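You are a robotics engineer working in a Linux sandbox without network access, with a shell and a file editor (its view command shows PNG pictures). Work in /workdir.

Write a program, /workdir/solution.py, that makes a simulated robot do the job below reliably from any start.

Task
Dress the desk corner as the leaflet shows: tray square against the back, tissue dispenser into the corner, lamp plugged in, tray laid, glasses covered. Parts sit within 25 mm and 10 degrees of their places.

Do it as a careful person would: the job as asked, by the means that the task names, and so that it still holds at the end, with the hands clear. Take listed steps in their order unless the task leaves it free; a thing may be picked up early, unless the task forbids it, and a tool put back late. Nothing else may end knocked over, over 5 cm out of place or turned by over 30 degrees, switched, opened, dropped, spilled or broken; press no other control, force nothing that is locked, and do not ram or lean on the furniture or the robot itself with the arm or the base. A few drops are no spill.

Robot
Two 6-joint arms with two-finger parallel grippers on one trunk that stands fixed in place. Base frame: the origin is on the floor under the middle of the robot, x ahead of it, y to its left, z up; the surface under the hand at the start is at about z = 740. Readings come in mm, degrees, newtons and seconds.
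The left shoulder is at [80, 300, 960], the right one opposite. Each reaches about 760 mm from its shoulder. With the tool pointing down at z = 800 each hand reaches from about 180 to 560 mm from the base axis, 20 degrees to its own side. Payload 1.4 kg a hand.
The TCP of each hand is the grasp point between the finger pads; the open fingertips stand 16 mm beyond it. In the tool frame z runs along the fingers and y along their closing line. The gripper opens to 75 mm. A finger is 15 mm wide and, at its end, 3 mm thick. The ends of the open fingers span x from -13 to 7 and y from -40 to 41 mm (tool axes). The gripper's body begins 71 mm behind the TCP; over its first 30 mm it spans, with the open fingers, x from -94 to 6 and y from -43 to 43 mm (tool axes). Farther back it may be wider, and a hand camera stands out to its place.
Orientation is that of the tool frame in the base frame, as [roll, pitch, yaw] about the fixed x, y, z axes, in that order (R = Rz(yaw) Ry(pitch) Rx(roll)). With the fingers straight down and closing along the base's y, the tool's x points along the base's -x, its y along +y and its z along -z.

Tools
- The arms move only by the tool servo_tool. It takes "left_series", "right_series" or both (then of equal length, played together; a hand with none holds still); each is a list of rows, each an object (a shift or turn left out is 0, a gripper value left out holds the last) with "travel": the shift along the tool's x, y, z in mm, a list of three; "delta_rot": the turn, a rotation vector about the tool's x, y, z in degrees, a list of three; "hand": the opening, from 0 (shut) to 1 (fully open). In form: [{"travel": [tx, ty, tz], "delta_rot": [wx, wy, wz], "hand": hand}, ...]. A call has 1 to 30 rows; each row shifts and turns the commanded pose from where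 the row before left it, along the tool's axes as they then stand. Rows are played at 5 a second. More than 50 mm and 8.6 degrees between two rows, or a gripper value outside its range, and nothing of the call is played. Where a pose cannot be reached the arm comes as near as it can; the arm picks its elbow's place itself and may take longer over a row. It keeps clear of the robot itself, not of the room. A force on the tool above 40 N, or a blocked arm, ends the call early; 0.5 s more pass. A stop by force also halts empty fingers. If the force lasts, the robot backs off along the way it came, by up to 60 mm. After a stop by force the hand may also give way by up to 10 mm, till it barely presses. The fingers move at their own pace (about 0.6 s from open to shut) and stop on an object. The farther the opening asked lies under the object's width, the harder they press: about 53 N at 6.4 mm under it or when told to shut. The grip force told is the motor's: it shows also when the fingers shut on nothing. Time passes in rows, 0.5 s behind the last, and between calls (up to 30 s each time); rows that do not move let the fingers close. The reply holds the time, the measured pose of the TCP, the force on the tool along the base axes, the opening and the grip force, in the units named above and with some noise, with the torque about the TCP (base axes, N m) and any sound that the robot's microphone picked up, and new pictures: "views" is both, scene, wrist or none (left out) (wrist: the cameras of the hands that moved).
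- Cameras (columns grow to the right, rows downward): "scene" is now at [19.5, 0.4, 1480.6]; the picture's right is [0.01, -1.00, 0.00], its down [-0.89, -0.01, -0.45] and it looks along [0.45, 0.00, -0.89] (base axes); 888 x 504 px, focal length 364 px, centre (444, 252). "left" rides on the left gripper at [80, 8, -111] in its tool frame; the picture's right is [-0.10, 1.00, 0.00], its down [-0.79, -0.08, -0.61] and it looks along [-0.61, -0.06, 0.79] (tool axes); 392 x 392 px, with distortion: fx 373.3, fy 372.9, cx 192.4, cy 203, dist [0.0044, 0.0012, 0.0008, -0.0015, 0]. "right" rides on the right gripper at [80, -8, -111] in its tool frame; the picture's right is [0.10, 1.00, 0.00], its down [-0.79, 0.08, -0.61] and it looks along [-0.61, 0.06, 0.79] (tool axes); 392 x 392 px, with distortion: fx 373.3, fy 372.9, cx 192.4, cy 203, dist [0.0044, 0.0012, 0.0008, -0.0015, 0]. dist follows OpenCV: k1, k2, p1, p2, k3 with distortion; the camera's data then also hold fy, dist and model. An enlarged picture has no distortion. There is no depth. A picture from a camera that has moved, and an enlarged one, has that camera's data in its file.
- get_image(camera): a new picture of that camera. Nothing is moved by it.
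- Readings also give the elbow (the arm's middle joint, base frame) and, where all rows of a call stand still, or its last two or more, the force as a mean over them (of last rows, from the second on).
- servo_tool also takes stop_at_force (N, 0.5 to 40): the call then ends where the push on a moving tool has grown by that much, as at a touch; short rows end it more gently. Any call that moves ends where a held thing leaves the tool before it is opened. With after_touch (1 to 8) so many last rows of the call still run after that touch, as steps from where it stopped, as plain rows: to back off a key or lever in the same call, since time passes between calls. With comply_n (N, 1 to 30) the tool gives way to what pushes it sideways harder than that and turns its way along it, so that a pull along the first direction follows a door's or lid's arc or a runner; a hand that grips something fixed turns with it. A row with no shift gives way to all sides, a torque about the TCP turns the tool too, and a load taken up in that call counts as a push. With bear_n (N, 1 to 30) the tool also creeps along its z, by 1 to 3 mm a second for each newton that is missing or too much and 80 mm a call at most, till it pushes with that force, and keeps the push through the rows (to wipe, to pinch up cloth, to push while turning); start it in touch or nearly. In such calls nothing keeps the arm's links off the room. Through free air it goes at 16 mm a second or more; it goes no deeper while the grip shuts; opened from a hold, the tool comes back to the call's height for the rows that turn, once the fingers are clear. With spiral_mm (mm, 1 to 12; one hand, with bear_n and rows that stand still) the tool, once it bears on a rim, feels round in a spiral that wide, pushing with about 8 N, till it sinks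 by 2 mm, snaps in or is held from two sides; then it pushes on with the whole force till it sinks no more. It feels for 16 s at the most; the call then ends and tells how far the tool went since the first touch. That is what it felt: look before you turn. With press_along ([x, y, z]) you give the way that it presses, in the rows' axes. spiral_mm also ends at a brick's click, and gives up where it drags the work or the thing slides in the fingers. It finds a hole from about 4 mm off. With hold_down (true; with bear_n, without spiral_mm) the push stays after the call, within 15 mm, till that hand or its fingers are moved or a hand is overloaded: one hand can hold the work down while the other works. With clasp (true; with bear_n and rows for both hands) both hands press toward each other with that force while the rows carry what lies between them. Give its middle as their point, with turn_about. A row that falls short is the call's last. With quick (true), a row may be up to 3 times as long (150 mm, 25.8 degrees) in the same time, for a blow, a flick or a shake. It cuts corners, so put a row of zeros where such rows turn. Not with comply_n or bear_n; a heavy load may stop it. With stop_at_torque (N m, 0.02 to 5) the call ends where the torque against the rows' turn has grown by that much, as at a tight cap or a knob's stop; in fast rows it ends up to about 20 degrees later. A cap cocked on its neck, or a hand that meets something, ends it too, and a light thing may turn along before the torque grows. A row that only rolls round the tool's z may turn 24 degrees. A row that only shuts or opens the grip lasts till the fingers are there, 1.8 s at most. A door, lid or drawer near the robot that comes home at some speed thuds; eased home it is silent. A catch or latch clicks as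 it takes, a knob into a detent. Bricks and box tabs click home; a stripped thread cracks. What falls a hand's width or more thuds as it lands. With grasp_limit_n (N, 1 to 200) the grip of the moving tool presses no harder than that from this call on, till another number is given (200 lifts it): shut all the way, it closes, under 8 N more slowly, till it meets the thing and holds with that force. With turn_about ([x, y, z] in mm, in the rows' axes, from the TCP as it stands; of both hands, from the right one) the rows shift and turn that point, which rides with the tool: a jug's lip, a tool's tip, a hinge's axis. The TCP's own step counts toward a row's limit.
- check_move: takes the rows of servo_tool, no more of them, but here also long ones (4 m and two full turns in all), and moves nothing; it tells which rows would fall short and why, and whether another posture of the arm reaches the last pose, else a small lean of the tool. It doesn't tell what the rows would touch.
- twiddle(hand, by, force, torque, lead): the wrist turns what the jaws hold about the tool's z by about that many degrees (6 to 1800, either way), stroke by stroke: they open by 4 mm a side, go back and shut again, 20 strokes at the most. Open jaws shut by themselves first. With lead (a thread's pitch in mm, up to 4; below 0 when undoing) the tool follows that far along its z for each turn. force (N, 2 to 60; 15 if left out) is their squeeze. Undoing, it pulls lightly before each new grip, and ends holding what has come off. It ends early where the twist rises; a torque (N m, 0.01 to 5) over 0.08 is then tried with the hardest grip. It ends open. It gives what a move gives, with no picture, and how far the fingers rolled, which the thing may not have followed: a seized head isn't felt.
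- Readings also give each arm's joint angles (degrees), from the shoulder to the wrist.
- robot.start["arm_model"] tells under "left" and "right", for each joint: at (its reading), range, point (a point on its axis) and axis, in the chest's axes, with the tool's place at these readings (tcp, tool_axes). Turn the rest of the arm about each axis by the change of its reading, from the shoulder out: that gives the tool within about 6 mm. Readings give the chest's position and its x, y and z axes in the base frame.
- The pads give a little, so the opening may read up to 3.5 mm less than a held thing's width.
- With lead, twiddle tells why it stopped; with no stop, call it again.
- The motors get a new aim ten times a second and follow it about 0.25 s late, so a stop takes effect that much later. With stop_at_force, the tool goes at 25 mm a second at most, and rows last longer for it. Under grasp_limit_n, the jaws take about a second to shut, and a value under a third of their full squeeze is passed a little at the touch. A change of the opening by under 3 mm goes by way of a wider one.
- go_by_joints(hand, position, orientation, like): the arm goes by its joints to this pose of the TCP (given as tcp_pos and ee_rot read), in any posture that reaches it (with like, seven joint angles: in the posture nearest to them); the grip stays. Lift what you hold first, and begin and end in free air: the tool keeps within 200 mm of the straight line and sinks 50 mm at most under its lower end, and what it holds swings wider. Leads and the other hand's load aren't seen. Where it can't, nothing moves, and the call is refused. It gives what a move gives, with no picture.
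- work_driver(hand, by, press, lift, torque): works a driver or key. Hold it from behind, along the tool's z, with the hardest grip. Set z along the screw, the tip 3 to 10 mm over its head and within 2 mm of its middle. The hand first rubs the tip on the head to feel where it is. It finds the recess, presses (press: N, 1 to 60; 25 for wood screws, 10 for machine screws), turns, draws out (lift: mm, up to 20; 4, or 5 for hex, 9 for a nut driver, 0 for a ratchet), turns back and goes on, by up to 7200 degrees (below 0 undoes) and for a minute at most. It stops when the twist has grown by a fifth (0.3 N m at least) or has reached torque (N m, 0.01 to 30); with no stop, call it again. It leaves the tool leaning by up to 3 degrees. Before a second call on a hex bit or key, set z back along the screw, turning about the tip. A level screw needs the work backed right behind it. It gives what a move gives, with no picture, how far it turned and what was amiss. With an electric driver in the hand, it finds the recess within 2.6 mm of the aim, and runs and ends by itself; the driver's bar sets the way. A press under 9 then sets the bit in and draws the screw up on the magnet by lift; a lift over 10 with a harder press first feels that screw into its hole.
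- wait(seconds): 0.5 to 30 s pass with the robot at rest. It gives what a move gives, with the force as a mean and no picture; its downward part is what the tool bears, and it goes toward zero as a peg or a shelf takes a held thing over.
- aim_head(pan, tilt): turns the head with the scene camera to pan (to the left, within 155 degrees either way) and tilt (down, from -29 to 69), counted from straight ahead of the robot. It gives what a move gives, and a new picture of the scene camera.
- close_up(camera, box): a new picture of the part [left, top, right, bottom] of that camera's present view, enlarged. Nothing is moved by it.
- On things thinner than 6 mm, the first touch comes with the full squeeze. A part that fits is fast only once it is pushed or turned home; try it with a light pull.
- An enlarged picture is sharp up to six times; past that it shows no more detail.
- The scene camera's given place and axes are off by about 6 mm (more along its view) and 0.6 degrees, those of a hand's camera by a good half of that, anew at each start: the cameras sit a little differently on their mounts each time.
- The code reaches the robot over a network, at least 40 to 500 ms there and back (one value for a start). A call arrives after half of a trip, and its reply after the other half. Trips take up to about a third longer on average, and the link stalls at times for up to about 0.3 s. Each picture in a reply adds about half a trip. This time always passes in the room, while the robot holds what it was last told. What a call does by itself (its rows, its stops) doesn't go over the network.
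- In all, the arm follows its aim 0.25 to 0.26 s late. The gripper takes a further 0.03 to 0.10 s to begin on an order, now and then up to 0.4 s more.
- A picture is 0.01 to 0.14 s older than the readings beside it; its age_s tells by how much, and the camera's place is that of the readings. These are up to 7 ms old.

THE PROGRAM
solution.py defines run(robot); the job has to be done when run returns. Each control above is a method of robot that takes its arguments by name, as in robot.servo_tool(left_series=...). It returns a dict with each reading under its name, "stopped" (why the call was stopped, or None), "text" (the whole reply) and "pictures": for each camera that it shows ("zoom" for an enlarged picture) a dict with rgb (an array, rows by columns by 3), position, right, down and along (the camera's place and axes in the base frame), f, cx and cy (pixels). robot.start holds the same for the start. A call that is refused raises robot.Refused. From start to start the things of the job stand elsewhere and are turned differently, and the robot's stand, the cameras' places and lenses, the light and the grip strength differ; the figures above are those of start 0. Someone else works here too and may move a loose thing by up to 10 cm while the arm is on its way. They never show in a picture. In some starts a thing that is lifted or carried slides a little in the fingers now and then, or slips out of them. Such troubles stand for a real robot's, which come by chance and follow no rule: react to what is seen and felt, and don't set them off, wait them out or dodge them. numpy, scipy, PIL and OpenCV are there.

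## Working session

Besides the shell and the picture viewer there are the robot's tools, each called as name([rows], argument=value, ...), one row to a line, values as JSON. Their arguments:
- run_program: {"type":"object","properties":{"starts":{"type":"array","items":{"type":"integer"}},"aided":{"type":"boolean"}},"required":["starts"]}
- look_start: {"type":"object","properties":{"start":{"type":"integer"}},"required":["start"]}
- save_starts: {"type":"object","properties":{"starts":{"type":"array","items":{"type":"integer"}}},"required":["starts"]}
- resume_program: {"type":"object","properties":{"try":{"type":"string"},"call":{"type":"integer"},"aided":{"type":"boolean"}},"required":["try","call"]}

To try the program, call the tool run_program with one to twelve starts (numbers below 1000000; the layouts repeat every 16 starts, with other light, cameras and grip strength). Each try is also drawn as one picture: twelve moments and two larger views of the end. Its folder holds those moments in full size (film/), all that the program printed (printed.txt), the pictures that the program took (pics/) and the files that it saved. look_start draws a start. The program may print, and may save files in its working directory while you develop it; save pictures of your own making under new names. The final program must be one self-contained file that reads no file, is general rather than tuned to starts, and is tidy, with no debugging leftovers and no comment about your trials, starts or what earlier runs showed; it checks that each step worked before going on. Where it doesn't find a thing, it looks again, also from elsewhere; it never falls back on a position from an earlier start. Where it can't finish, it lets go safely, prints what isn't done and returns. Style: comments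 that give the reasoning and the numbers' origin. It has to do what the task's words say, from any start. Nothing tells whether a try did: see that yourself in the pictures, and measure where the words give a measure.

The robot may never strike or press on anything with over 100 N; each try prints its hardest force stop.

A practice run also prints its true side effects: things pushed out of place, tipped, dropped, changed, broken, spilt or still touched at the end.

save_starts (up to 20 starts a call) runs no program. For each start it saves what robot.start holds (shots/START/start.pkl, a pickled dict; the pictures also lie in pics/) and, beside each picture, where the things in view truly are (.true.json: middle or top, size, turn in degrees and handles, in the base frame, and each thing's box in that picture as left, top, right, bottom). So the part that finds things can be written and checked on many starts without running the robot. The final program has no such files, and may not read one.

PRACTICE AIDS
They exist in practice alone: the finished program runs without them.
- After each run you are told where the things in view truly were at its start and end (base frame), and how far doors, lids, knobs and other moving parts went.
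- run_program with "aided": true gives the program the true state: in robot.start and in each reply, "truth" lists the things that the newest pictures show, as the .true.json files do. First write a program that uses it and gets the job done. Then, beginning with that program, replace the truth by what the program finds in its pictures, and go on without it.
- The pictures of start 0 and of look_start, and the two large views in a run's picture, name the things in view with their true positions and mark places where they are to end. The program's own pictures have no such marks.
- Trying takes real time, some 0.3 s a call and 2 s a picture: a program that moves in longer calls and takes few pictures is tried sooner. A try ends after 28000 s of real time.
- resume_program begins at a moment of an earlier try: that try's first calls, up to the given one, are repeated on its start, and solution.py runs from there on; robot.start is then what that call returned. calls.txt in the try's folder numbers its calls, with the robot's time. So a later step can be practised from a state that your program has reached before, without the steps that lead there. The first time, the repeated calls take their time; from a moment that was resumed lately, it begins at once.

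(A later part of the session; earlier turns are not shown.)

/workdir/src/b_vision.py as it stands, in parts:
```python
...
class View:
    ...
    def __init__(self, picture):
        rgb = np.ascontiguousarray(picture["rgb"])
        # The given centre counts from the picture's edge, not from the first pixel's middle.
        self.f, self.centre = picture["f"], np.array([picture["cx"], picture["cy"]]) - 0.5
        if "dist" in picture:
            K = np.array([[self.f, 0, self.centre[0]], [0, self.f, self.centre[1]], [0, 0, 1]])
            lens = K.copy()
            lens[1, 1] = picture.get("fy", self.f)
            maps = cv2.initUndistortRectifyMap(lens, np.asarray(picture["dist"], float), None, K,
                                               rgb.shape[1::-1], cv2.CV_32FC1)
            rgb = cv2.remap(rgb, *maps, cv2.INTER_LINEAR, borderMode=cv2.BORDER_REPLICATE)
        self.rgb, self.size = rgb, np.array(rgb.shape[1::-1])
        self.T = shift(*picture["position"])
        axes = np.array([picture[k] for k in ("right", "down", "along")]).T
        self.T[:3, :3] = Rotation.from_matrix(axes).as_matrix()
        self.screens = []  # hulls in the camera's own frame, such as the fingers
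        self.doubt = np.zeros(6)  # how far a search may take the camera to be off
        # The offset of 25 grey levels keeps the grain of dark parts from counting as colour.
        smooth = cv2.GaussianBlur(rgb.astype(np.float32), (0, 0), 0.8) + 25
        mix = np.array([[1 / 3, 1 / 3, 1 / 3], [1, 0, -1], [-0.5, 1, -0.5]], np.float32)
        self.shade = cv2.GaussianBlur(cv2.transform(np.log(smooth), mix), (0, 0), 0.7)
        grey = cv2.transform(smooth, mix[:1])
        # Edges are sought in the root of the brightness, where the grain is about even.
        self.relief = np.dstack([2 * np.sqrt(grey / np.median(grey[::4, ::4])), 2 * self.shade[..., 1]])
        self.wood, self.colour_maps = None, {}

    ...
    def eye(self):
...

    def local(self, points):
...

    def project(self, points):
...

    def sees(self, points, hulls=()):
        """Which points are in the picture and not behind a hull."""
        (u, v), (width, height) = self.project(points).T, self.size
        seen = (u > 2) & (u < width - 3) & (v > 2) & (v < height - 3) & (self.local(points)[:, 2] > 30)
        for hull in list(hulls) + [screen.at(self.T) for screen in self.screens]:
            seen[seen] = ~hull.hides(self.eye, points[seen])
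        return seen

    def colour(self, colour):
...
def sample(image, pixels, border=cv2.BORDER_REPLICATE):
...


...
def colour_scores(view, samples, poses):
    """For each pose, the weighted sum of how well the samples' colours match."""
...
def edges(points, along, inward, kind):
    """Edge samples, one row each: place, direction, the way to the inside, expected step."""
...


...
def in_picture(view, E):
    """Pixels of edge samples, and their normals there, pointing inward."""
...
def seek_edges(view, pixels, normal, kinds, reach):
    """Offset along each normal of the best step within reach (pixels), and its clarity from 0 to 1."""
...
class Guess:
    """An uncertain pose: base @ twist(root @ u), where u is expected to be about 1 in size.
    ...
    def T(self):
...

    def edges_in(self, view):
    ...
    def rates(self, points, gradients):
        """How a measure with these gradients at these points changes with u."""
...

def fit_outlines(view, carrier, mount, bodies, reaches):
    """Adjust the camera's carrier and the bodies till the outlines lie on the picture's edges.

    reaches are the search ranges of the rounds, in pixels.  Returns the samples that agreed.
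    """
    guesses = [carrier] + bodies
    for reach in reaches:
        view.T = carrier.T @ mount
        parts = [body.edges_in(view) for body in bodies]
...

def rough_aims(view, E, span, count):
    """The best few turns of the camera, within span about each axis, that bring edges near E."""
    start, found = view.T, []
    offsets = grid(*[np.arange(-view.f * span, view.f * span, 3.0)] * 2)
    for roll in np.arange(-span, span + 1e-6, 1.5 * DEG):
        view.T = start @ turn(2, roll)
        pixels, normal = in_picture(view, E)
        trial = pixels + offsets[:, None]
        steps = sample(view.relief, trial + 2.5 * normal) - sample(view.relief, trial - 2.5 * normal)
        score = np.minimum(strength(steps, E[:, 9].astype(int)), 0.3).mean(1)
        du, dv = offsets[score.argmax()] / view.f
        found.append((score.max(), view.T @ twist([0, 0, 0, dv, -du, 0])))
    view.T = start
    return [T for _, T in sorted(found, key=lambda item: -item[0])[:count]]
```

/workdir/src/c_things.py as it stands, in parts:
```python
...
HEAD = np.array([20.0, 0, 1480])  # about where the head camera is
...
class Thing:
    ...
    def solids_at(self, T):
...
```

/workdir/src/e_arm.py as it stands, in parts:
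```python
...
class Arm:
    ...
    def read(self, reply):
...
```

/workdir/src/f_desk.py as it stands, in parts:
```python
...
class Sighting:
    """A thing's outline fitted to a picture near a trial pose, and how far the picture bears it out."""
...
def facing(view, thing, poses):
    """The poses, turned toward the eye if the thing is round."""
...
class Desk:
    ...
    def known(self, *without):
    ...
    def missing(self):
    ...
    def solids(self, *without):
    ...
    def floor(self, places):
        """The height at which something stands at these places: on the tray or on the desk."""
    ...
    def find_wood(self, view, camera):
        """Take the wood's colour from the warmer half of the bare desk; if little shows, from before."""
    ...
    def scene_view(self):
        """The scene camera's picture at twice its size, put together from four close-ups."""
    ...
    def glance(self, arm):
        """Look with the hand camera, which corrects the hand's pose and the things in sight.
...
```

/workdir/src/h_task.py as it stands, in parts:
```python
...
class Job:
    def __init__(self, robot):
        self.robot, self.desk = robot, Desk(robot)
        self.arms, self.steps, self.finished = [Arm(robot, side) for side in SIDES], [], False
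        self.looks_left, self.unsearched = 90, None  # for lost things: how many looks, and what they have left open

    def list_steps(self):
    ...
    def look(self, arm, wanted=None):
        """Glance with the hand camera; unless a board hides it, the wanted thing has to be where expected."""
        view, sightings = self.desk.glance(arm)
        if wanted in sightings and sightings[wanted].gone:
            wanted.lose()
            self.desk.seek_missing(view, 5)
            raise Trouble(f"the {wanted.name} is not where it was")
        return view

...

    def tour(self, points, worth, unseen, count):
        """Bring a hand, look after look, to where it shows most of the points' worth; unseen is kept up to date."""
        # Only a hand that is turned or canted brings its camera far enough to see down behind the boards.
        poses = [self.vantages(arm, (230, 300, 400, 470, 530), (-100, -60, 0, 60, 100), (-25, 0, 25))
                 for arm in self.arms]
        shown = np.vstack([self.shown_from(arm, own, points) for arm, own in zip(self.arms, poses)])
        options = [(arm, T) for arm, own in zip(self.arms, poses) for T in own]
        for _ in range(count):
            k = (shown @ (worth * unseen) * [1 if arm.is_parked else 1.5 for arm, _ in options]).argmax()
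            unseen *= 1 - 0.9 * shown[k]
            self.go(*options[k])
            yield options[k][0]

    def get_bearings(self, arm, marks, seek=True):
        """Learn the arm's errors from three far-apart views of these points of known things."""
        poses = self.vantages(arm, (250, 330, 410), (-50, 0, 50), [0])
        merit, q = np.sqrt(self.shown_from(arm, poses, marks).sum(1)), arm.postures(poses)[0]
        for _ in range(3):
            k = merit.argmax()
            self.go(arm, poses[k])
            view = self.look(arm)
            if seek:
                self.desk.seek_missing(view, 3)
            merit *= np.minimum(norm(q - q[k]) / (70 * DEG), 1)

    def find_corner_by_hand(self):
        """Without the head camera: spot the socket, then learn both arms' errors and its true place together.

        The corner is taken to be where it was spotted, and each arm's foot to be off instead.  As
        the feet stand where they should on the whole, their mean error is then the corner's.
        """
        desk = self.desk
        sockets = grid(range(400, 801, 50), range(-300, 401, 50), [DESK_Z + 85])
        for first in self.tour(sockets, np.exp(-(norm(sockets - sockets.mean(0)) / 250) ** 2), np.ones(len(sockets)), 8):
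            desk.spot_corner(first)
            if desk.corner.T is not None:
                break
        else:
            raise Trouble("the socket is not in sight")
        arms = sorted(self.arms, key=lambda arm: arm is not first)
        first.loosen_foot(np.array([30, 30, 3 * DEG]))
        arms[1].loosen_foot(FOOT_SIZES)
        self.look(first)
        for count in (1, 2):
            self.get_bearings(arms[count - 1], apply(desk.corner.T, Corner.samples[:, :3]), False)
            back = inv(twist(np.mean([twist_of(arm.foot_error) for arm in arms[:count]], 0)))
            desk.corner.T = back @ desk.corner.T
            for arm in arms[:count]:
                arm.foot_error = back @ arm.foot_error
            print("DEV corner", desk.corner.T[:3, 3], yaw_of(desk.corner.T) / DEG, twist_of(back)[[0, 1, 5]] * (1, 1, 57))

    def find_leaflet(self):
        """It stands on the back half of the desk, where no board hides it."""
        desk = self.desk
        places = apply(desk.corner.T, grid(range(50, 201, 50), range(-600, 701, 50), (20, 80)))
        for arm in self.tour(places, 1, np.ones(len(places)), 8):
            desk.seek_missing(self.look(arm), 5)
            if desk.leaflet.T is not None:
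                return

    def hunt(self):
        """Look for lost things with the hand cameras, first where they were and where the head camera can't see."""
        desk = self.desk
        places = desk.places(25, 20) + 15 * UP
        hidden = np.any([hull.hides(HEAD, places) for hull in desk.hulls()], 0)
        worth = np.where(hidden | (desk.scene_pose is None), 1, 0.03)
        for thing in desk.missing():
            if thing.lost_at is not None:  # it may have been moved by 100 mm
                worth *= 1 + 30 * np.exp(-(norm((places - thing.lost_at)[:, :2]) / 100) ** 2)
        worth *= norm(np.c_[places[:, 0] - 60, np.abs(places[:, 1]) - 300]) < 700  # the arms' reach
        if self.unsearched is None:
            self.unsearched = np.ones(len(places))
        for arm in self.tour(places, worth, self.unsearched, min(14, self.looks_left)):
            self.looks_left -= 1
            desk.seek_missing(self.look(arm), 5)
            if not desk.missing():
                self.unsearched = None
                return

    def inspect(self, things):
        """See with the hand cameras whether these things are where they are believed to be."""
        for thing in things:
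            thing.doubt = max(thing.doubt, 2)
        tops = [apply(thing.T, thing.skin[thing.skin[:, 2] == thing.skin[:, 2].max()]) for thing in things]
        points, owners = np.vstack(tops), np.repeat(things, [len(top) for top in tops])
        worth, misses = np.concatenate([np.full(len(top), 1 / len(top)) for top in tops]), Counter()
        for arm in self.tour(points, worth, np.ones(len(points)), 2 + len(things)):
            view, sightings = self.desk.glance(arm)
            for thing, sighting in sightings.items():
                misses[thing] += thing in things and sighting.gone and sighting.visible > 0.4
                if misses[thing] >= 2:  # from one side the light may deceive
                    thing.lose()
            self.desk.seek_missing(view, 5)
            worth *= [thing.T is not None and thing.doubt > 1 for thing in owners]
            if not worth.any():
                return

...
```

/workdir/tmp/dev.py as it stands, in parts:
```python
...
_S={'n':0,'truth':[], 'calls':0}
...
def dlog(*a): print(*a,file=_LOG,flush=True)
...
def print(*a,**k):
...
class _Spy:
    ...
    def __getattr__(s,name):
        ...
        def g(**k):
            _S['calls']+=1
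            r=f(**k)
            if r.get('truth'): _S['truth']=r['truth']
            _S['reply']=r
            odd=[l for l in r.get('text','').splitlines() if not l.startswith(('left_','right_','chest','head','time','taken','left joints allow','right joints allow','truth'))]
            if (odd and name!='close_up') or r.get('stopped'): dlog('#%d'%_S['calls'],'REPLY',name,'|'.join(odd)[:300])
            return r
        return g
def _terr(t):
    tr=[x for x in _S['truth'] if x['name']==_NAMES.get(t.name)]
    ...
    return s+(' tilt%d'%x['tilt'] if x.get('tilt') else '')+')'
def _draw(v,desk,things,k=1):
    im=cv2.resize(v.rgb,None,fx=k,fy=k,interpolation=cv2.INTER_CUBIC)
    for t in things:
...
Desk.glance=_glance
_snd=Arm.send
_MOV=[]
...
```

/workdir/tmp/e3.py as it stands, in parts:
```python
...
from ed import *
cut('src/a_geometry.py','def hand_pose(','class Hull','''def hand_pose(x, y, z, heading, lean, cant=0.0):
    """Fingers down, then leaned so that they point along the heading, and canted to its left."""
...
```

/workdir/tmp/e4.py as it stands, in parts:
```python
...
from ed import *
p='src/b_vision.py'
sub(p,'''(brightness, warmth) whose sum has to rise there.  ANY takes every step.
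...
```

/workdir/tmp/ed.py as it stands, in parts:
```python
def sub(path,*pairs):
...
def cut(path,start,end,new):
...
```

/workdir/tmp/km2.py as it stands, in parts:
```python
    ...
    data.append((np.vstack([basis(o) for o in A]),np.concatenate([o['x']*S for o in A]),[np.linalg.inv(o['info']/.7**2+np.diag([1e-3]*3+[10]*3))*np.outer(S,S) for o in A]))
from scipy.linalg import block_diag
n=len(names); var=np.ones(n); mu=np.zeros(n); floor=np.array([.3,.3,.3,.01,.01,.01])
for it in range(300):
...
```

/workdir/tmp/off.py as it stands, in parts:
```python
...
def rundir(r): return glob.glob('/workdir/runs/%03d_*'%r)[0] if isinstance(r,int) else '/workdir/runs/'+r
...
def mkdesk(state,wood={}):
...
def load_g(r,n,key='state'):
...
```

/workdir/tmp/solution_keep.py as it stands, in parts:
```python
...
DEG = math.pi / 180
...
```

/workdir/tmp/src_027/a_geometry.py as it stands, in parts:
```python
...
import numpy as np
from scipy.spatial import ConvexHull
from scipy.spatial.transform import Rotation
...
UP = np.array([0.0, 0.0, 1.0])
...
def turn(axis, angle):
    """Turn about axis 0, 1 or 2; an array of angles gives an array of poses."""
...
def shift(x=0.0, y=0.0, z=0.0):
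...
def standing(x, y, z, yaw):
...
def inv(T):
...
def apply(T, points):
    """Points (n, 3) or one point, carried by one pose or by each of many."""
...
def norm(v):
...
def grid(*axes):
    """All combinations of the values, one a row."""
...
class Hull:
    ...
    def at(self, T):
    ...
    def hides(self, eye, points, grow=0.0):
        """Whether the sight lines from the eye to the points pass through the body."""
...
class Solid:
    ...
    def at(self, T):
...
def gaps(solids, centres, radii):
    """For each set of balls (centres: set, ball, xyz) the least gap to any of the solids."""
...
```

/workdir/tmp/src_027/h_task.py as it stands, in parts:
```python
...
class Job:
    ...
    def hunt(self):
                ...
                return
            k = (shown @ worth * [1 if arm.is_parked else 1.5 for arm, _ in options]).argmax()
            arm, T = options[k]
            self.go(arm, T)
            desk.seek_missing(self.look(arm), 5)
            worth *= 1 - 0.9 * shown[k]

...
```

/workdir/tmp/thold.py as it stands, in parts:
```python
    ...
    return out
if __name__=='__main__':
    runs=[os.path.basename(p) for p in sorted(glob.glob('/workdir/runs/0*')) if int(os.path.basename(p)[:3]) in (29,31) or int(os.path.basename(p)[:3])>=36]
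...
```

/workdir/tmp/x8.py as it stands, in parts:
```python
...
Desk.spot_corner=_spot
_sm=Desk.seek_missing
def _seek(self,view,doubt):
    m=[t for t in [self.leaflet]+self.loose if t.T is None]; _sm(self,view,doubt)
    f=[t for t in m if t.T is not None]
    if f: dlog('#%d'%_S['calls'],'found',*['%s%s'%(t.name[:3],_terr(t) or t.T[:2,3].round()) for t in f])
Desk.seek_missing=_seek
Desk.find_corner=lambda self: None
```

View /workdir/tmp/a.png

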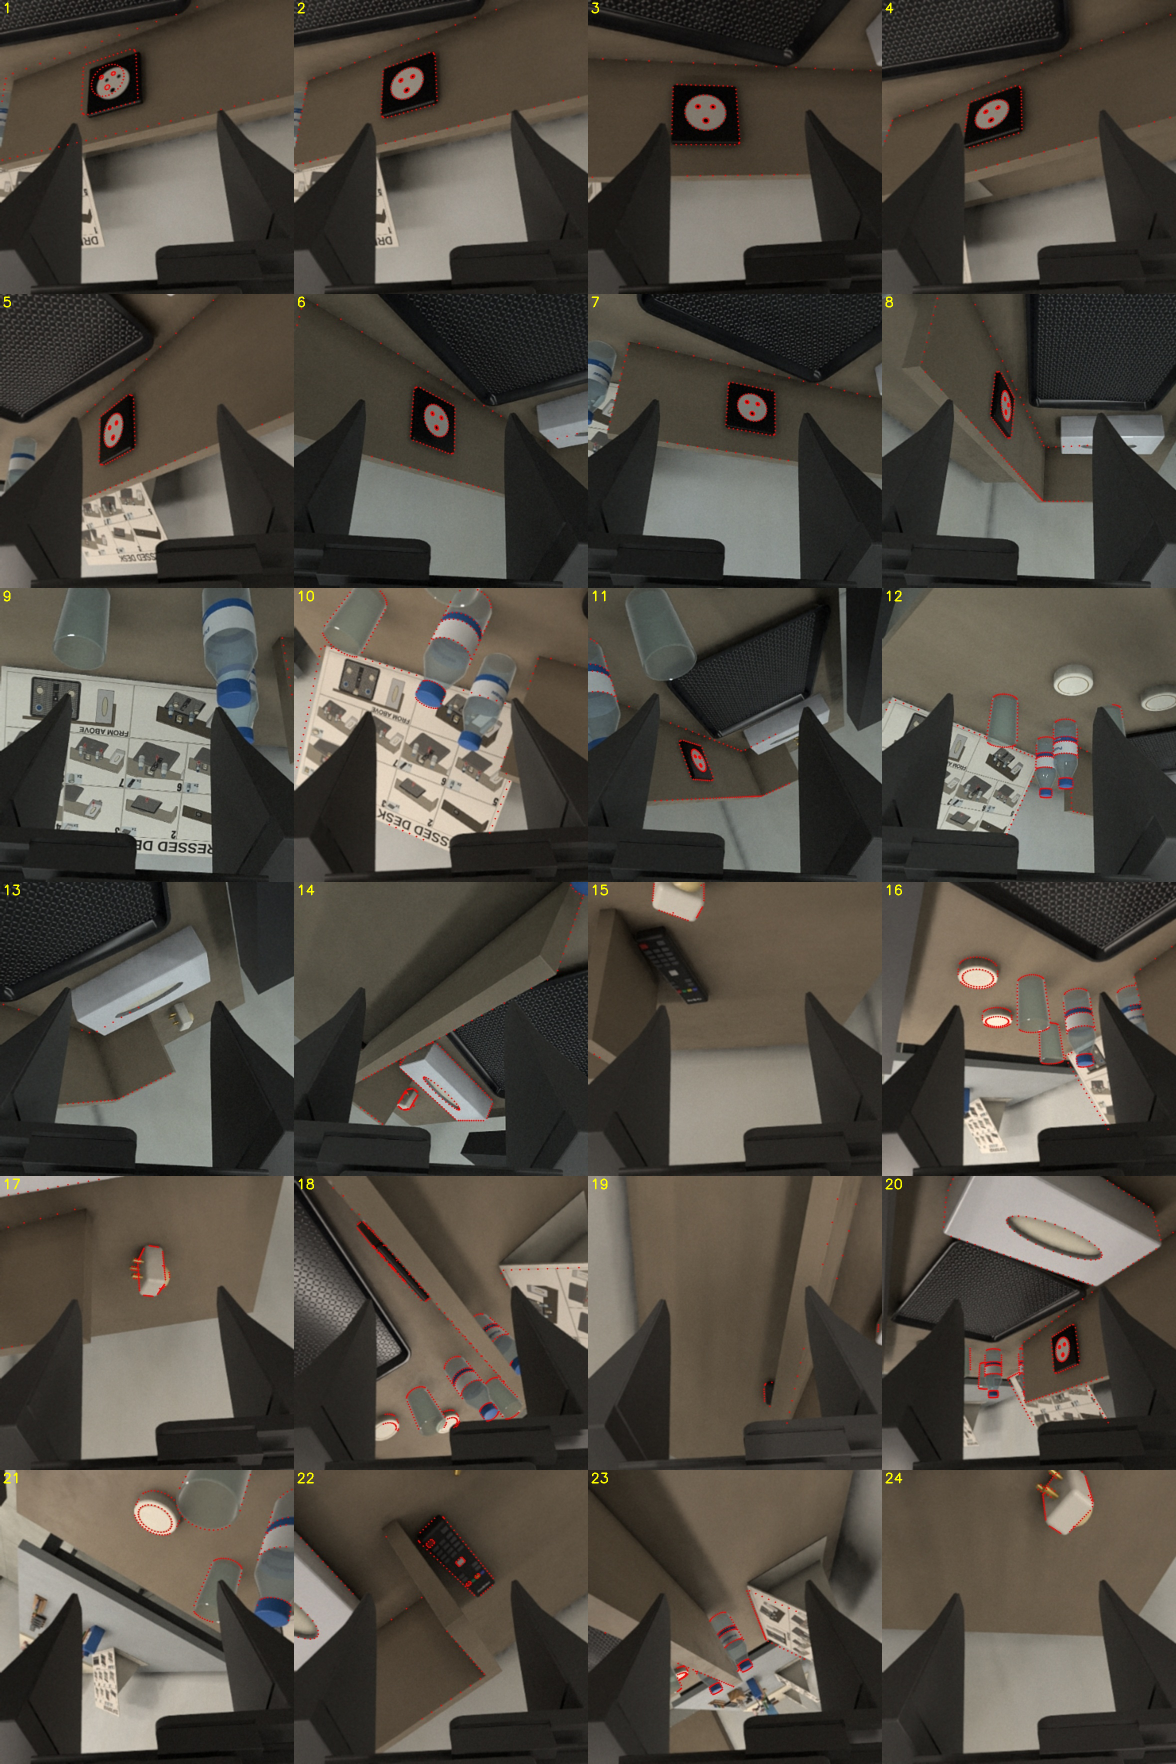

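```bash
cd /workdir; rm -rf tmp/src_bak_046; cp -r src tmp/src_bak_046; cat tmp/ed.py; cat > tmp/p.py <<'E'
from ed import *
sub('src/a_geometry.py','from scipy.spatial import ConvexHull','from scipy.linalg import block_diag\nfrom scipy.spatial import ConvexHull')
cut('src/b_vision.py','def fit_outlines(','def rough_aims(','''def edge_misses(view, carrier, bodies, reach):
    """For each edge sample in sight: its body, its miss in pixels, its clarity, and how the guesses move it."""
    parts = [body.edges_in(view) for body in bodies]
    owner = np.repeat(np.arange(len(bodies)), [len(part) for part in parts])
    E = np.vstack(parts)
    pixels, normal = in_picture(view, E)
    miss, clarity = seek_edges(view, pixels, normal, E[:, 9].astype(int), reach)
    p = view.local(E[:, :3])
    gradients = (np.c_[normal, -(normal * p[:, :2]).sum(1) / p[:, 2]] * view.f / p[:, 2:]) @ view.T[:3, :3].T
    by_bodies = np.hstack([body.rates(E[:, :3], gradients) * (owner == k)[:, None] for k, body in enumerate(bodies)])
    return owner, miss, clarity, by_bodies, -carrier.rates(E[:, :3], gradients)


def fit_outlines(views, carriers, bodies, reaches, mount=np.eye(4)):
    """Adjust the cameras' carriers and the bodies till the outlines lie on the pictures' edges.

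    reaches are the search ranges of the rounds, in pixels.  Returns the samples that agreed.
    """
    def aim():
        for view, carrier in zip(views, carriers):
            view.T = carrier.T @ mount

    guesses = bodies + carriers
    for reach in reaches:
        aim()
        *columns, by_carriers = zip(*[edge_misses(*shot, bodies, reach) for shot in zip(views, carriers)])
        owner, miss, clarity, by_bodies = map(np.concatenate, columns)
        J, u = np.hstack([by_bodies, block_diag(*by_carriers)]), np.concatenate([guess.u for guess in guesses])
        step = np.zeros(len(u))
        for scale in np.maximum(reach * np.array([1, 0.6, 0.4, 0.3]), 0.8):  # ever stricter with stray edges
            weight = clarity / (1 + ((miss - J @ step) / scale) ** 2) ** 2 / max(1.0, reach / 3) ** 2
            covariance = inv(J.T @ (J * weight[:, None]) + np.eye(len(u)))
            step = covariance @ (J.T @ (weight * miss) - u)
        agreed = clarity * (np.abs(miss - J @ step) < 1.5)
        for k, guess in enumerate(guesses):
            own, mine = slice(6 * k, 6 * k + 6), agreed[owner == k] if k < len(bodies) else agreed
            guess.u, guess.covariance = u[own] + step[own], covariance[own, own]
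            guess.seen, guess.share = len(mine), mine.sum() / max(len(mine), 1)
    aim()
    return agreed.sum()


''')
sub('src/b_vision.py','''        self.screens = []  # hulls in the camera's own frame, such as the fingers
''','''        self.free = np.ones(rgb.shape[:2], np.float32)  # 0 where the hand hides the sight
''','''        seen = (u > 2) & (u < width - 3) & (v > 2) & (v < height - 3) & (self.local(points)[:, 2] > 30)
        for hull in list(hulls) + [screen.at(self.T) for screen in self.screens]:
            seen[seen] = ~hull.hides(self.eye, points[seen])
        return seen
''','''        seen = (u > 2) & (u < width - 3) & (v > 2) & (v < height - 3) & (self.local(points)[:, 2] > 30)
        seen[seen] = ~hidden(self.eye, points[seen], list(hulls) + [screen.at(self.T) for screen in self.screens])
        return seen
''')
E
grep -n "screens\|\.hides(" src/*.py
```

```text
def sub(path,*pairs):
    s=open(path).read()
    for a,b in zip(pairs[::2],pairs[1::2]):
        assert s.count(a)==1,(path,s.count(a),a[:70]); s=s.replace(a,b)
    open(path,'w').write(s)
def cut(path,start,end,new):
    s=open(path).read(); assert s.count(start)==1,(path,s.count(start),start); i=s.index(start); j=s.index(end,i+len(start)) if end else len(s)
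    open(path,'w').write(s[:i]+new+s[j:])
src/b_vision.py:43:        self.screens = []  # hulls in the camera's own frame, such as the fingers
src/b_vision.py:69:        for hull in list(hulls) + [screen.at(self.T) for screen in self.screens]:
src/b_vision.py:70:            seen[seen] = ~hull.hides(self.eye, points[seen])
src/c_things.py:90:        hidden = [solid.hull.hides(eye, E[:, :3], -2) for solid in self.solids]
src/c_things.py:182:        return E[~np.any([solid.hull.hides(eye, E[:, :3], -3) for solid in self.solids[:2]], axis=0)]
src/e_arm.py:26:def finger_screens(width):
src/e_arm.py:125:        view.screens = [hull.at(inv(self.mount)) for hull in finger_screens(self.width)]
src/e_arm.py:134:            view.screens = []
src/g_plan.py:138:    hidden = np.any([hull.hides(HEAD, skins[:, ::4].reshape(-1, 3)) for hull in desk.hulls(thing)], 0)
src/h_task.py:136:                seen[seen] = ~hull.hides(camera[:3, 3], points[seen], -3)
src/h_task.py:204:        hidden = np.any([hull.hides(HEAD, places) for hull in desk.hulls()], 0)
```

```bash
cd /workdir; python3 - <<'E'
s=open('tmp/p.py').read()
s=s[:s.index("sub('src/b_vision.py','''        self.screens")]
s+=r"""
sub('src/a_geometry.py','''        return np.where(rate < 0, t, 0).max(0) < np.where(rate >= 0, t, 1).min(0, initial=1)
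''','''        return np.where(rate < 0, t, 0).max(0) < np.where(rate >= 0, t, 1).min(0, initial=1)


def in_sight(eye, points, hulls, grow=0.0):
    seen = np.ones(len(points), bool)
    for hull in hulls:
        seen[seen] = ~hull.hides(eye, points[seen], grow)
    return seen
''')
sub('src/b_vision.py','''        for hull in list(hulls) + [screen.at(self.T) for screen in self.screens]:
            seen[seen] = ~hull.hides(self.eye, points[seen])
        return seen
''','''        seen[seen] = in_sight(self.eye, points[seen], [*hulls, *[screen.at(self.T) for screen in self.screens]])
        return seen

    @cached_property
    def unscreened(self):
        \"\"\"For each pixel, 0 if a screen covers it, else 1; worked out for every fourth.\"\"\"
        pixels = grid(*[np.arange(1.5, side, 4) for side in self.size])
        free = in_sight(np.zeros(3), np.c_[pixels - self.centre, np.full(len(pixels), self.f)], self.screens)
        return cv2.resize(free.reshape(len(set(pixels[:, 0])), -1).T.astype(np.float32), self.size.tolist())
''','''whether it has that colour.\"\"\"''','''whether it has that colour; 0 where it is screened.\"\"\"''',
'''np.clip(np.minimum.reduce(inside), -1, 1)''','''np.clip(np.minimum.reduce(inside), -1, 1) * self.unscreened''')
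sub('src/a_geometry.py','from collections import Counter\n','from collections import Counter\nfrom functools import cached_property\n')
sub('src/c_things.py','''        hidden = [solid.hull.hides(eye, E[:, :3], -2) for solid in self.solids]
        return E[~np.any(hidden, axis=0)]''','''        return E[in_sight(eye, E[:, :3], [solid.hull for solid in self.solids], -2)]''',
'E[~np.any([solid.hull.hides(eye, E[:, :3], -3) for solid in self.solids[:2]], axis=0)]','E[in_sight(eye, E[:, :3], [solid.hull for solid in self.solids[:2]], -3)]')
sub('src/g_plan.py','''    hidden = np.any([hull.hides(HEAD, skins[:, ::4].reshape(-1, 3)) for hull in desk.hulls(thing)], 0)
    free = (gap > 18) & (hidden.reshape(len(poses), -1).mean(1) < 0.15)''','''    seen = in_sight(HEAD, skins[:, ::4].reshape(-1, 3), desk.hulls(thing))
    free = (gap > 18) & (seen.reshape(len(poses), -1).mean(1) > 0.85)''')
sub('src/h_task.py','''            for hull in hulls:
                seen[seen] = ~hull.hides(camera[:3, 3], points[seen], -3)
''','''            seen[seen] = in_sight(camera[:3, 3], points[seen], hulls, -3)
''','''        hidden = np.any([hull.hides(HEAD, places) for hull in desk.hulls()], 0)
        worth = np.where(hidden | (desk.scene_pose is None), 1, 0.03)
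''','''        worth = np.where(in_sight(HEAD, places, desk.hulls()) & (desk.scene_pose is not None), 0.03, 1)
''')
sub('src/e_arm.py','fit_outlines(view, mount, np.eye(4), [fingers], (18, 12, 8, 5, 3, 2.5))','fit_outlines([view], [mount], [fingers], (18, 12, 8, 5, 3, 2.5))')
cut('src/f_desk.py','class Sighting:','        self.merit =','''class Sighting:
    \"\"\"A thing's outline fitted to pictures near a trial pose, and how far the pictures bear it out.\"\"\"

    def __init__(self, views, thing, guess):
        self.T, self.guess = guess.T, guess
        weight = score = 0
        for view in views:
            poses = facing(view, thing, self.T[None])
            samples = thing.samples[view.sees(apply(poses[0], thing.samples[:, :3]), guess.hulls)]
            weight, score = weight + np.abs(samples[:, 4]).sum(), score + colour_scores(view, samples, poses)[0]
        self.visible = weight / np.abs(thing.samples[:, 4]).sum()  # 1 for each picture that shows all of it
        self.colour = score / max(weight, 0.1)
''')
sub('src/f_desk.py','''        self.in_sight = self.visible > 0.3 and guess.seen >= 15
''','','''        self.holds = self.in_sight and min(self.colour, guess.share) > 0.45 and self.colour + guess.share > 1.25
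''','''        self.holds = (self.visible > 0.3 and guess.seen >= 15 and min(self.colour, guess.share) > 0.45
                      and self.colour + guess.share > 1.25)
''')
cut('src/f_desk.py','    def find_wood(','    def scene_view(','''    def find_wood(self, view, camera):
        \"\"\"Take the wood's colour from the warmer half of the bare desk; if little shows, from before.

        Wood is the warmest thing about, by 0.12 or more, which tells it from things not yet found.
        \"\"\"
        def middle(shades, percentile):
            return np.median(shades[shades[:, 1] >= np.percentile(shades[:, 1], percentile)], axis=0)

        if camera not in self.wood:
            self.wood[camera] = middle(view.shade[::4, ::4].reshape(-1, 3), 85)
        points = self.places(12, 20)
        shades = sample(view.shade, view.project(points[view.sees(points, self.hulls())]))
        shades = shades[shades[:, 1] > self.wood[camera][1] - 0.07]
        if len(shades) > 30:
            self.wood[camera] = middle(shades, 30)
        view.wood = self.wood[camera]

    def sighting(self, views, thing, T, doubt):
        \"\"\"Fit the thing's outline, starting from T, which may be off by doubt.\"\"\"
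        guess = thing.guess(T, doubt, self.hulls(thing))
        views = [view for view in views if len(guess.edges_in(view))] or views[:1]
        reach = np.clip(1.5 * doubt * max(view.f / norm(T[:3, 3] - view.eye) for view in views), 4, 20)
        cameras = [Guess(view.T, view.doubt) for view in views]
        fit_outlines(views, cameras, [guess], (reach, 0.7 * reach, 0.4 * reach + 2, 3, 2.5))
        sighting = Sighting(views, thing, guess)
        for view, camera in zip(views, cameras):
            view.T = camera.base
        return sighting

    def search(self, views, thing, doubt=0):
        \"\"\"Look for the thing all over the pictures; returns the best sighting that holds, if any.\"\"\"
        places, hulls = self.places(thing.step), self.hulls(thing)
        if thing is not self.tray:
            places[:, 2] = self.floor(places)
        colour, points = thing.anchors
        height, likely = points[0][2] * UP, np.zeros(len(places), bool)
        for view in views:
            near = cv2.dilate(view.colour(colour), np.ones((3, 3)))
            hits = sample(near, view.project(places + height), cv2.BORDER_CONSTANT) > 0
            likely[hits] |= view.sees(places[hits] + height, hulls)
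        places = places[likely]
        places = places[gaps(self.solids(thing), places[:, None] + 12 * UP, 0) > 8]
        trials = [standing(*places.T, yaw) @ shift(-x, -y) for yaw in thing.yaws for x, y, _ in points]
        scores = np.zeros((len(trials), len(places)))
        for view in views:
            shown = in_sight(view.eye, places + height, hulls)
            scores[:, shown] += [colour_scores(view, thing.samples, facing(view, thing, poses[shown]))
                                 for poses in trials]
        which, scores, found = scores.argmax(0), scores.max(0) / np.abs(thing.samples[:, 4]).sum(), []
        while len(scores) and scores.max() > 0.1 and len(found) < 4 * len(thing.variants):
            k = scores.argmax()
            found += [self.sighting(views, thing, trials[which[k]][k] @ turn(2, variant), 2 * thing.step + doubt)
                      for variant in thing.variants]
            scores[norm(places - places[k]) < 5 * thing.step] = -1
        found += [self.sighting(views, thing, home, 6) for home in thing.homes
                  if not any(norm(home[:3, 3] - other.T[:3, 3]) < 30 for other in self.known(thing, self.tray))]
        return max((s for s in found if s.holds), key=lambda s: s.merit, default=None)

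''')
sub('src/f_desk.py','''        fit_outlines(view, camera, np.eye(4), guesses + [Guess(np.eye(4), [0.5, 0.5, 0.5, 0, 0, 0], front_edge)],''','''        fit_outlines([view], [camera], guesses + [Guess(np.eye(4), [0.5, 0.5, 0.5, 0, 0, 0], front_edge)],''',
'self.sighting(view, thing, thing.T, off)','self.sighting([view], thing, thing.T, off)',
'''        self.seek_missing(view, doubt)

    def seek_missing(self, view, doubt):
        for thing in [self.leaflet] + self.loose:
            if thing.T is None:
                sighting = self.search(view, thing)
                if sighting:
                    thing.T, thing.doubt = sighting.T, doubt
''','''        self.seek([view], self.missing(self.leaflet), doubt)

    def seek(self, views, things, doubt):
        \"\"\"Find these things afresh; returns how much the pictures show of each.\"\"\"
        shown = dict.fromkeys(things, 0)
        for thing in things:
            thing.T = None
        for thing in things:
            sighting = self.search(views, thing)
            if sighting:
                thing.T, thing.doubt, shown[thing] = sighting.T, doubt, sighting.visible
        return shown
''','''    def missing(self):
        return [thing for thing in self.loose if thing.T is None]''','''    def missing(self, *more):
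        return [thing for thing in [*more, *self.loose] if thing.T is None]''',
'sighting = self.search(view, self.corner)','sighting = self.search([view], self.corner)',
'self.seek_missing(view, 1.0)','self.seek([view], self.missing(self.leaflet), 1.0)',
'self.search(view, self.corner, 25)','self.search([view], self.corner, 25)',
'fit_outlines(view, hand, arm.mount, guesses, (reach, 0.8 * reach, 0.5 * reach + 1, 4, 3, 2.5))','fit_outlines([view], [hand], guesses, (reach, 0.8 * reach, 0.5 * reach + 1, 4, 3, 2.5), arm.mount)',
'sighting = Sighting(view, thing, guess)\n            if not','sighting = Sighting([view], thing, guess)\n            if not',
'self.sighting(view, thing, thing.T, 10)','self.sighting([view], thing, thing.T, 10)',
'fit_outlines(view, Guess(view.T, np.zeros(6)), np.eye(4), [guess], reaches)','fit_outlines([view], [Guess(view.T, np.zeros(6))], [guess], reaches)',
'return Sighting(view, thing, guess)','return Sighting([view], thing, guess)')
"""
open('tmp/p.py','w').write(s)
E
PYTHONPATH=tmp python3 tmp/p.py; grep -n "seek_missing" src/*.py tmp/dev.py
```

```text
src/h_task.py:115:            self.desk.seek_missing(view, 5)
src/h_task.py:161:                self.desk.seek_missing(view, 3)
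src/h_task.py:195:            desk.seek_missing(self.look(arm), 5)
src/h_task.py:212:            desk.seek_missing(self.look(arm), 5)
src/h_task.py:230:            self.desk.seek_missing(view, 5)
```

```bash
cd /workdir; cat > tmp/p.py <<'E'
from ed import *
cut('src/f_desk.py','        weight = score = 0','        self.merit =','''        weights, times, score = np.abs(thing.samples[:, 4]), 0, 0
        for view in views:
            poses = facing(view, thing, self.T[None])
            seen = view.sees(apply(poses[0], thing.samples[:, :3]), guess.hulls)
            times, score = times + seen, score + colour_scores(view, thing.samples[seen], poses)[0]
        self.visible = weights @ np.minimum(times, 2) / weights.sum()  # 1: all of it shows; 2: all of it twice
        self.colour = score / max(weights @ times, 0.1)
''')
sub('src/h_task.py','''        self.looks_left, self.unsearched = 90, None  # for lost things: how many looks, and what they have left open
''','''        self.looks_left = 120  # for lost things
''','''            self.desk.seek_missing(view, 5)
            raise''','''            self.desk.seek([view], [wanted], 5)
            raise''','''            self.desk.seek_missing(view, 5)
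            worth''','''            worth''',
'''    def tour(self, points, worth, unseen, count):
        """Bring a hand, look after look, to where it shows most of the points' worth; unseen is kept up to date."""''',
'''    def tour(self, points, worth, count):
        """Bring a hand, look after look, to where it shows most of the points' worth, which that uses up."""''',
'''            k = (shown @ (worth * unseen) * [1 if arm.is_parked else 1.5 for arm, _ in options]).argmax()
            unseen *= 1 - 0.9 * shown[k]
''','''            k = (shown @ worth * [1 if arm.is_parked else 1.5 for arm, _ in options]).argmax()
            worth *= 1 - 0.9 * shown[k]
            shown[k] = 0
''','def get_bearings(self, arm, marks, seek=True):','def get_bearings(self, arm, marks):',
'''            view = self.look(arm)
            if seek:
                self.desk.seek_missing(view, 3)
''','''            self.look(arm)
''','Corner.samples[:, :3]), False)','Corner.samples[:, :3]))',
', np.ones(len(sockets)), 8):',', 8):',
'''self.tour(places, 1, np.ones(len(places)), 8):
            desk.seek_missing(self.look(arm), 5)
''','''self.tour(places, np.ones(len(places)), 8):
            desk.seek([self.look(arm)], [desk.leaflet], 5)
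''','self.tour(points, worth, np.ones(len(points)), 2 + len(things))','self.tour(points, worth, 2 + len(things))',
'''        points, owners = np.vstack(tops)''','''        points, owners = np.vstack(tops)''','view, sightings = self.desk.glance(arm)\n            for thing, sighting in sightings.items():','for thing, sighting in self.desk.glance(arm)[1].items():')
cut('src/h_task.py','    def hunt(self):','    def inspect(','''    def hunt(self):
        """Look for lost things with the hand cameras, first where they were and where the head camera can't see.

        One picture shows little and may deceive, so all are judged together till two bear out each thing.
        """
        desk, wanted, views = self.desk, self.desk.missing(), []
        places = desk.places(25, 20) + 15 * UP
        worth = np.where(in_sight(HEAD, places, desk.hulls()) & (desk.scene_pose is not None), 0.03, 1)
        for thing in wanted:
            if thing.lost_at is not None:  # it may have been moved by 100 mm
                worth *= 1 + 30 * np.exp(-(norm((places - thing.lost_at)[:, :2]) / 100) ** 2)
        worth *= norm(np.c_[places[:, 0] - 60, np.abs(places[:, 1]) - 300]) < 700  # the arms' reach
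        for arm in self.tour(places, worth, min(20, self.looks_left)):
            self.looks_left -= 1
            views.append(self.look(arm))
            views[-1].doubt = np.array([2, 2, 2, 0.3 * DEG, 0.3 * DEG, 0.3 * DEG])
            unsure = [thing for thing, shown in desk.seek(views, wanted, 5).items() if shown < 1.2]
            if not unsure:
                return
            if not desk.missing():
                solids = [solid for thing in unsure for solid in thing.solids_at(thing.T)]
                worth[:] = gaps(solids, places[:, None], 0) < 20

''')
sub('tmp/x8.py','''_sm=Desk.seek_missing
def _seek(self,view,doubt):
    m=[t for t in [self.leaflet]+self.loose if t.T is None]; _sm(self,view,doubt)
    f=[t for t in m if t.T is not None]
    if f: dlog('#%d'%_S['calls'],'found',*['%s%s'%(t.name[:3],_terr(t) or t.T[:2,3].round()) for t in f])
Desk.seek_missing=_seek
''','')
sub('tmp/dev.py','_snd=Arm.send','''_sm=Desk.seek
def _seek(self,views,things,doubt):
    t0=_tm.process_time(); r=_sm(self,views,things,doubt)
    if things: dlog('#%d'%_S['calls'],'seek %d %.1fs'%(len(views),_tm.process_time()-t0),*['%s%.1f%s'%(t.name[:3],r[t],'' if t.T is None else _terr(t) or t.T[:2,3].round()) for t in things])
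    return r
Desk.seek=_seek
_snd=Arm.send''',"if r.get('truth'): _S['truth']=r['truth']","""if r.get('truth'):
                new=r['truth']; _S['truth']=new+[x for x in _S['truth'] if sum(y['name']==x['name'] for y in new)<(2 if x['name'] in('mini water bottle','glass cover','small tumbler') else 1) and not any(y['name']==x['name'] and norm(np.array(y['centre'])-x['centre'])<30 for y in new)]""")
E
PYTHONPATH=tmp python3 tmp/p.py
cat > tmp/thunt.py <<'E'
from off import *
import re
src=open('/workdir/tmp/dev.py').read()
exec(src[src.index('_NAMES='):src.index('_LOG=')]); exec(src[src.index('def _terr'):src.index('def _draw')])
def replay(run,first=9,verbose=True):
    fs=sorted(glob.glob(rundir(run)+'/g*.pkl')); views=[]; truth=[]; D=None
    for f in fs[first-1:]:
        n=int(f[-7:-4]); d,a,G=load_g(run,n)
        if D is None: D=mkdesk(G['state']); D.wood={}
        if d.leaflet.T is not None: D.leaflet.T=d.leaflet.T
        for x in G['truth']:
            if not any(y['name']==x['name'] and norm(np.array(y['centre'])-x['centre'])<30 for y in truth): truth.append(x)
        _S['truth']=truth
        v,_=D.glance(a); v.doubt=np.array([2,2,2,.3*DEG,.3*DEG,.3*DEG]); views.append(v)
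        t0=time.process_time(); r=D.seek(views,D.loose,5)
        if verbose or f==fs[-1]: print(n,'%.1fs'%(time.process_time()-t0),*['%s%.1f%s'%(t.name[:3],r[t],_terr(t).replace(' tilt90','')) for t in D.loose if r[t]])
    return D,views
if __name__=='__main__':
    for r in sys.argv[1:]: print(r); replay(r)
E
cd tmp; python3 thunt.py 046_start49 046_start28 046_start42
```

```text
046_start49
9 1.5s bot0.9(-7,-2,1) lam0.5 tum0.8(-11,-3,0)
10 1.7s bot1.9(-8,-2,0) bot1.1(-7,-4,0) lam0.5 tum1.6(-13,-2,0)
11 4.8s bot1.9(-9,-2,1) bot1.1(-7,-4,0) lam0.5(-103,-293,-0,-135d) tum1.6(-13,-2,0) tum1.1(-10,-1,0)
12 6.1s bot2.0(-8,-2,0) bot2.0(-7,-4,0) lam0.5(328,-712,-0,-27d) cov1.0(-11,-2,0) cov0.7(-9,-1,0) tum1.8(-12,-3,0) tum1.3(-10,-1,0)
13 7.5s tra1.3(-9,-10,0,-1d) tis1.6(-2,-0,0,-1d) bot2.0(-8,-2,0) bot2.0(-7,-4,0) lam1.0(-4,-21,0,19d) cov1.0(-11,-2,0) cov0.7(-9,-1,0) tum1.8(-12,-3,0) tum1.3(-10,-1,0)
14 9.9s tra1.4(-8,-9,0,-1d) tis2.0(-2,1,0,-2d) bot2.0(-8,-2,0) bot1.9(-9,-4,1) lam0.5(328,-712,-0,-27d) cov1.0(-11,-2,0) cov0.7(-9,-1,0) tum1.8(-12,-3,0) tum1.3(-10,-1,0)
15 12.3s tra1.4(-8,-9,0,-1d) tis2.0(-2,1,0,-2d) bot2.0(-8,-2,0) bot1.9(-9,-4,1) cov1.0(-11,-2,0) cov0.7(-9,-1,0) rem1.0(-5,5,1,-1d) tum1.8(-12,-3,0) tum1.3(-10,-1,0)
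16 20.8s tra1.5(-5,-8,-0,-1d) tis2.0(-2,1,0,-2d) bot2.0(-9,-2,1) bot2.0(-9,-4,1) cov2.0(-12,-3,0) cov1.8(-10,1,1) rem1.0(-5,5,1,-1d) tum2.0(-10,-1,0) tum1.9(-12,-3,0)
17 26.1s tra1.5(-5,-8,-0,-1d) tis2.0(-2,1,0,-2d) bot2.0(-9,-2,1) bot2.0(-9,-4,1) cov2.0(-12,-3,0) cov1.8(-10,1,1) rem1.0(-6,6,1,-1d) tum2.0(-10,-1,0) tum1.9(-12,-3,0)
18 31.7s tra1.7(-9,-5,-0,-1d) tis2.0(-2,1,0,-2d) bot2.0(-9,-2,1) cov2.0(-10,1,1) cov2.0(-13,-5,1) rem1.0(-6,6,1,-1d) tum2.0(-10,-1,0) tum1.9(-13,-2,0)
19 33.5s tra1.7(-9,-5,-0,-1d) tis2.0(-1,1,0,-2d) bot2.0(-9,-2,1) cov2.0(-10,1,1) cov2.0(-13,-5,1) rem1.1(-2,3,1,-1d) tum2.0(-10,-1,0) tum1.9(-13,-2,0)
20 29.0s tra1.9(-7,-7,-0,-1d) tis2.0(-1,1,0,-2d) bot2.0(-9,-2,1) cov2.0(-10,1,1) cov2.0(-13,-5,1) rem1.1(-2,3,1,-1d) tum2.0(-10,-1,0) tum2.0(-13,-3,0)
21 40.2s tra1.9(-7,-7,-0,-1d) tis2.0(-1,1,0,-2d) bot2.0(-9,-2,1) cov2.0(-10,1,1) cov2.0(-13,-3,1) rem1.1(-2,3,1,-1d) tum2.0(-10,-1,0) tum2.0(-12,-4,0)
22 39.7s tra1.9(-7,-7,-0,-1d) tis2.0(-1,1,0,-2d) bot2.0(-9,-2,1) cov2.0(-10,1,1) cov2.0(-13,-3,1) rem2.0(1,2,0,-1d) tum2.0(-10,-1,0) tum2.0(-12,-4,0)
23 44.0s tra1.9(-7,-7,-0,-1d) tis2.0(-1,1,0,-2d) cov2.0(-10,1,1) cov2.0(-13,-3,1) rem2.0(1,2,0,-1d) tum2.0(-10,-1,0) tum2.0(-12,-4,0)
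24 46.4s tra1.9(-7,-7,-0,-1d) tis2.0(-1,1,0,-2d) cov2.0(-10,1,1) cov2.0(-13,-3,1) rem2.0(1,2,0,-1d) tum2.0(-10,-1,0) tum2.0(-12,-4,0)
046_start28
9 1.8s bot0.7(0,-9,0) bot0.7(3,-8,0) lam0.5(638,-1103,0,-30d)
10 4.2s bot0.7(0,-9,0) bot0.7(3,-8,0) lam0.5(223,-170,0,-40d) rem1.0(6,-7,1,-0d)
11 3.7s bot0.7(0,-9,0) bot0.7(3,-8,0) lam1.1(224,-171,0,-42d) rem2.0(5,-7,1,-0d)
12 5.9s bot1.7(3,-7,0) bot1.1(1,-8,0) lam1.1(224,-171,0,-42d) rem2.0(5,-7,1,-0d) tum1.0(2,-8,0)
13 5.6s tis1.1(4,-6,0,-1d) bot1.7(3,-7,0) bot1.1(1,-8,0) rem2.0(6,-7,0,-0d) tum1.0(2,-8,0)
14 8.6s tis1.1(4,-6,0,-1d) bot2.0(1,-8,0) bot1.7(-1,-7,1) cov0.9(-1,-3,1) rem2.0(6,-7,0,-0d) tum1.5(1,-8,0) tum1.0(-2,-7,0)
15 8.7s tis1.6(4,-6,-0,-1d) bot2.0(1,-8,0) bot1.7(-1,-7,1) cov0.9(-1,-3,1) rem2.0(6,-7,0,-0d) tum1.5(1,-8,0) tum1.0(-2,-7,0)
16 12.9s tra0.9(6,-5,-0,-0d) tis1.7(4,-6,-0,-1d) bot2.0(1,-8,1) lam0.7(356,-997,0,172d) cov1.9(-1,-3,1) rem2.0(6,-7,0,-0d) tum1.8(3,-8,-0) tum1.1(-1,-7,0)
17 16.6s tra0.9(6,-5,-0,-0d) tis1.7(5,-6,-0,-1d) bot2.0(1,-8,1) lam1.0(5,-5,-0,-1d) cov1.9(-1,-3,1) rem2.0(6,-7,0,-0d) tum1.8(3,-8,-0) tum1.1(-1,-7,0)
18 20.5s tra1.2(6,-8,-0,-0d) tis1.7(5,-6,-0,-1d) bot2.0(1,-8,1) lam1.0(5,-5,-0,-1d) cov2.0(-0,-4,1) rem2.0(6,-7,0,-0d) tum1.9(3,-8,-0) tum1.2(-1,-7,0)
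046_start42
9 2.2s bot1.0(-4,-9,1) tum0.6(-4,-10,0)
10 4.6s bot1.7(-3,-8,1) bot0.6(-9,-7,1) tum1.4(-6,-9,0)
11 3.2s bot2.0(-3,-8,1) bot1.6(-8,-7,1) tum1.7(-8,-9,0)
12 4.3s bot2.0(-3,-8,1) bot2.0(-7,-7,1) lam1.0(282,-1037,0,62d) tum1.8(-6,-10,0) tum1.1(10,-5,0)
13 4.3s bot2.0(-3,-9,1) bot2.0(-7,-7,1) lam1.0(283,-1037,0,65d) tum1.8(-7,-10,0) tum1.2(10,-5,0)
14 5.4s bot2.0(-3,-9,1) bot2.0(-7,-8,1) lam1.0(281,-1038,0,65d) tum1.8(-5,-10,0) tum1.2(10,-5,0)
15 13.6s tra0.8(-4,-7,-0,-2d) bot2.0(-3,-9,1) bot2.0(-7,-8,1) lam1.0(281,-1038,0,65d) tum1.8(-5,-10,0) tum1.2(10,-5,0)
16 16.8s tra1.1(-2,-9,-0,-2d) bot2.0(-7,-8,1) bot2.0(-3,-9,1) tum1.9(-7,-10,0) tum1.4(-8,-6,0)
17 18.8s tra1.2(-1,-15,-0,-1d) bot2.0(-7,-8,1) bot2.0(-3,-9,1) tum1.9(-7,-10,0) tum1.4(-8,-6,0)
18 22.0s tra1.4(-3,-10,-0,-1d) tis2.0(-2,-6,0,-1d) bot2.0(-7,-8,1) bot2.0(-3,-9,1) lam2.0(1,-6,-0,-4d) tum1.9(-7,-10,0) tum1.4(-8,-6,0)
19 29.7s tra1.6(-2,-15,-0,-1d) tis2.0(-1,-6,-0,-1d) bot2.0(-7,-8,1) bot2.0(-4,-9,1) lam2.0(1,-6,-0,-4d) cov1.6(-8,-7,0) cov1.8(-7,-8,1) tum1.9(-7,-10,0) tum1.5(-8,-6,0)
20 30.5s tra1.6(-2,-15,-0,-1d) tis2.0(-1,-6,-0,-1d) bot2.0(-7,-8,1) bot2.0(-4,-9,1) lam2.0(-0,-4,-0,-3d) cov1.6(-8,-7,0) cov1.8(-7,-8,1) rem1.0(2,-6,0,-1d) tum1.9(-7,-10,0) tum1.5(-8,-6,0)
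```

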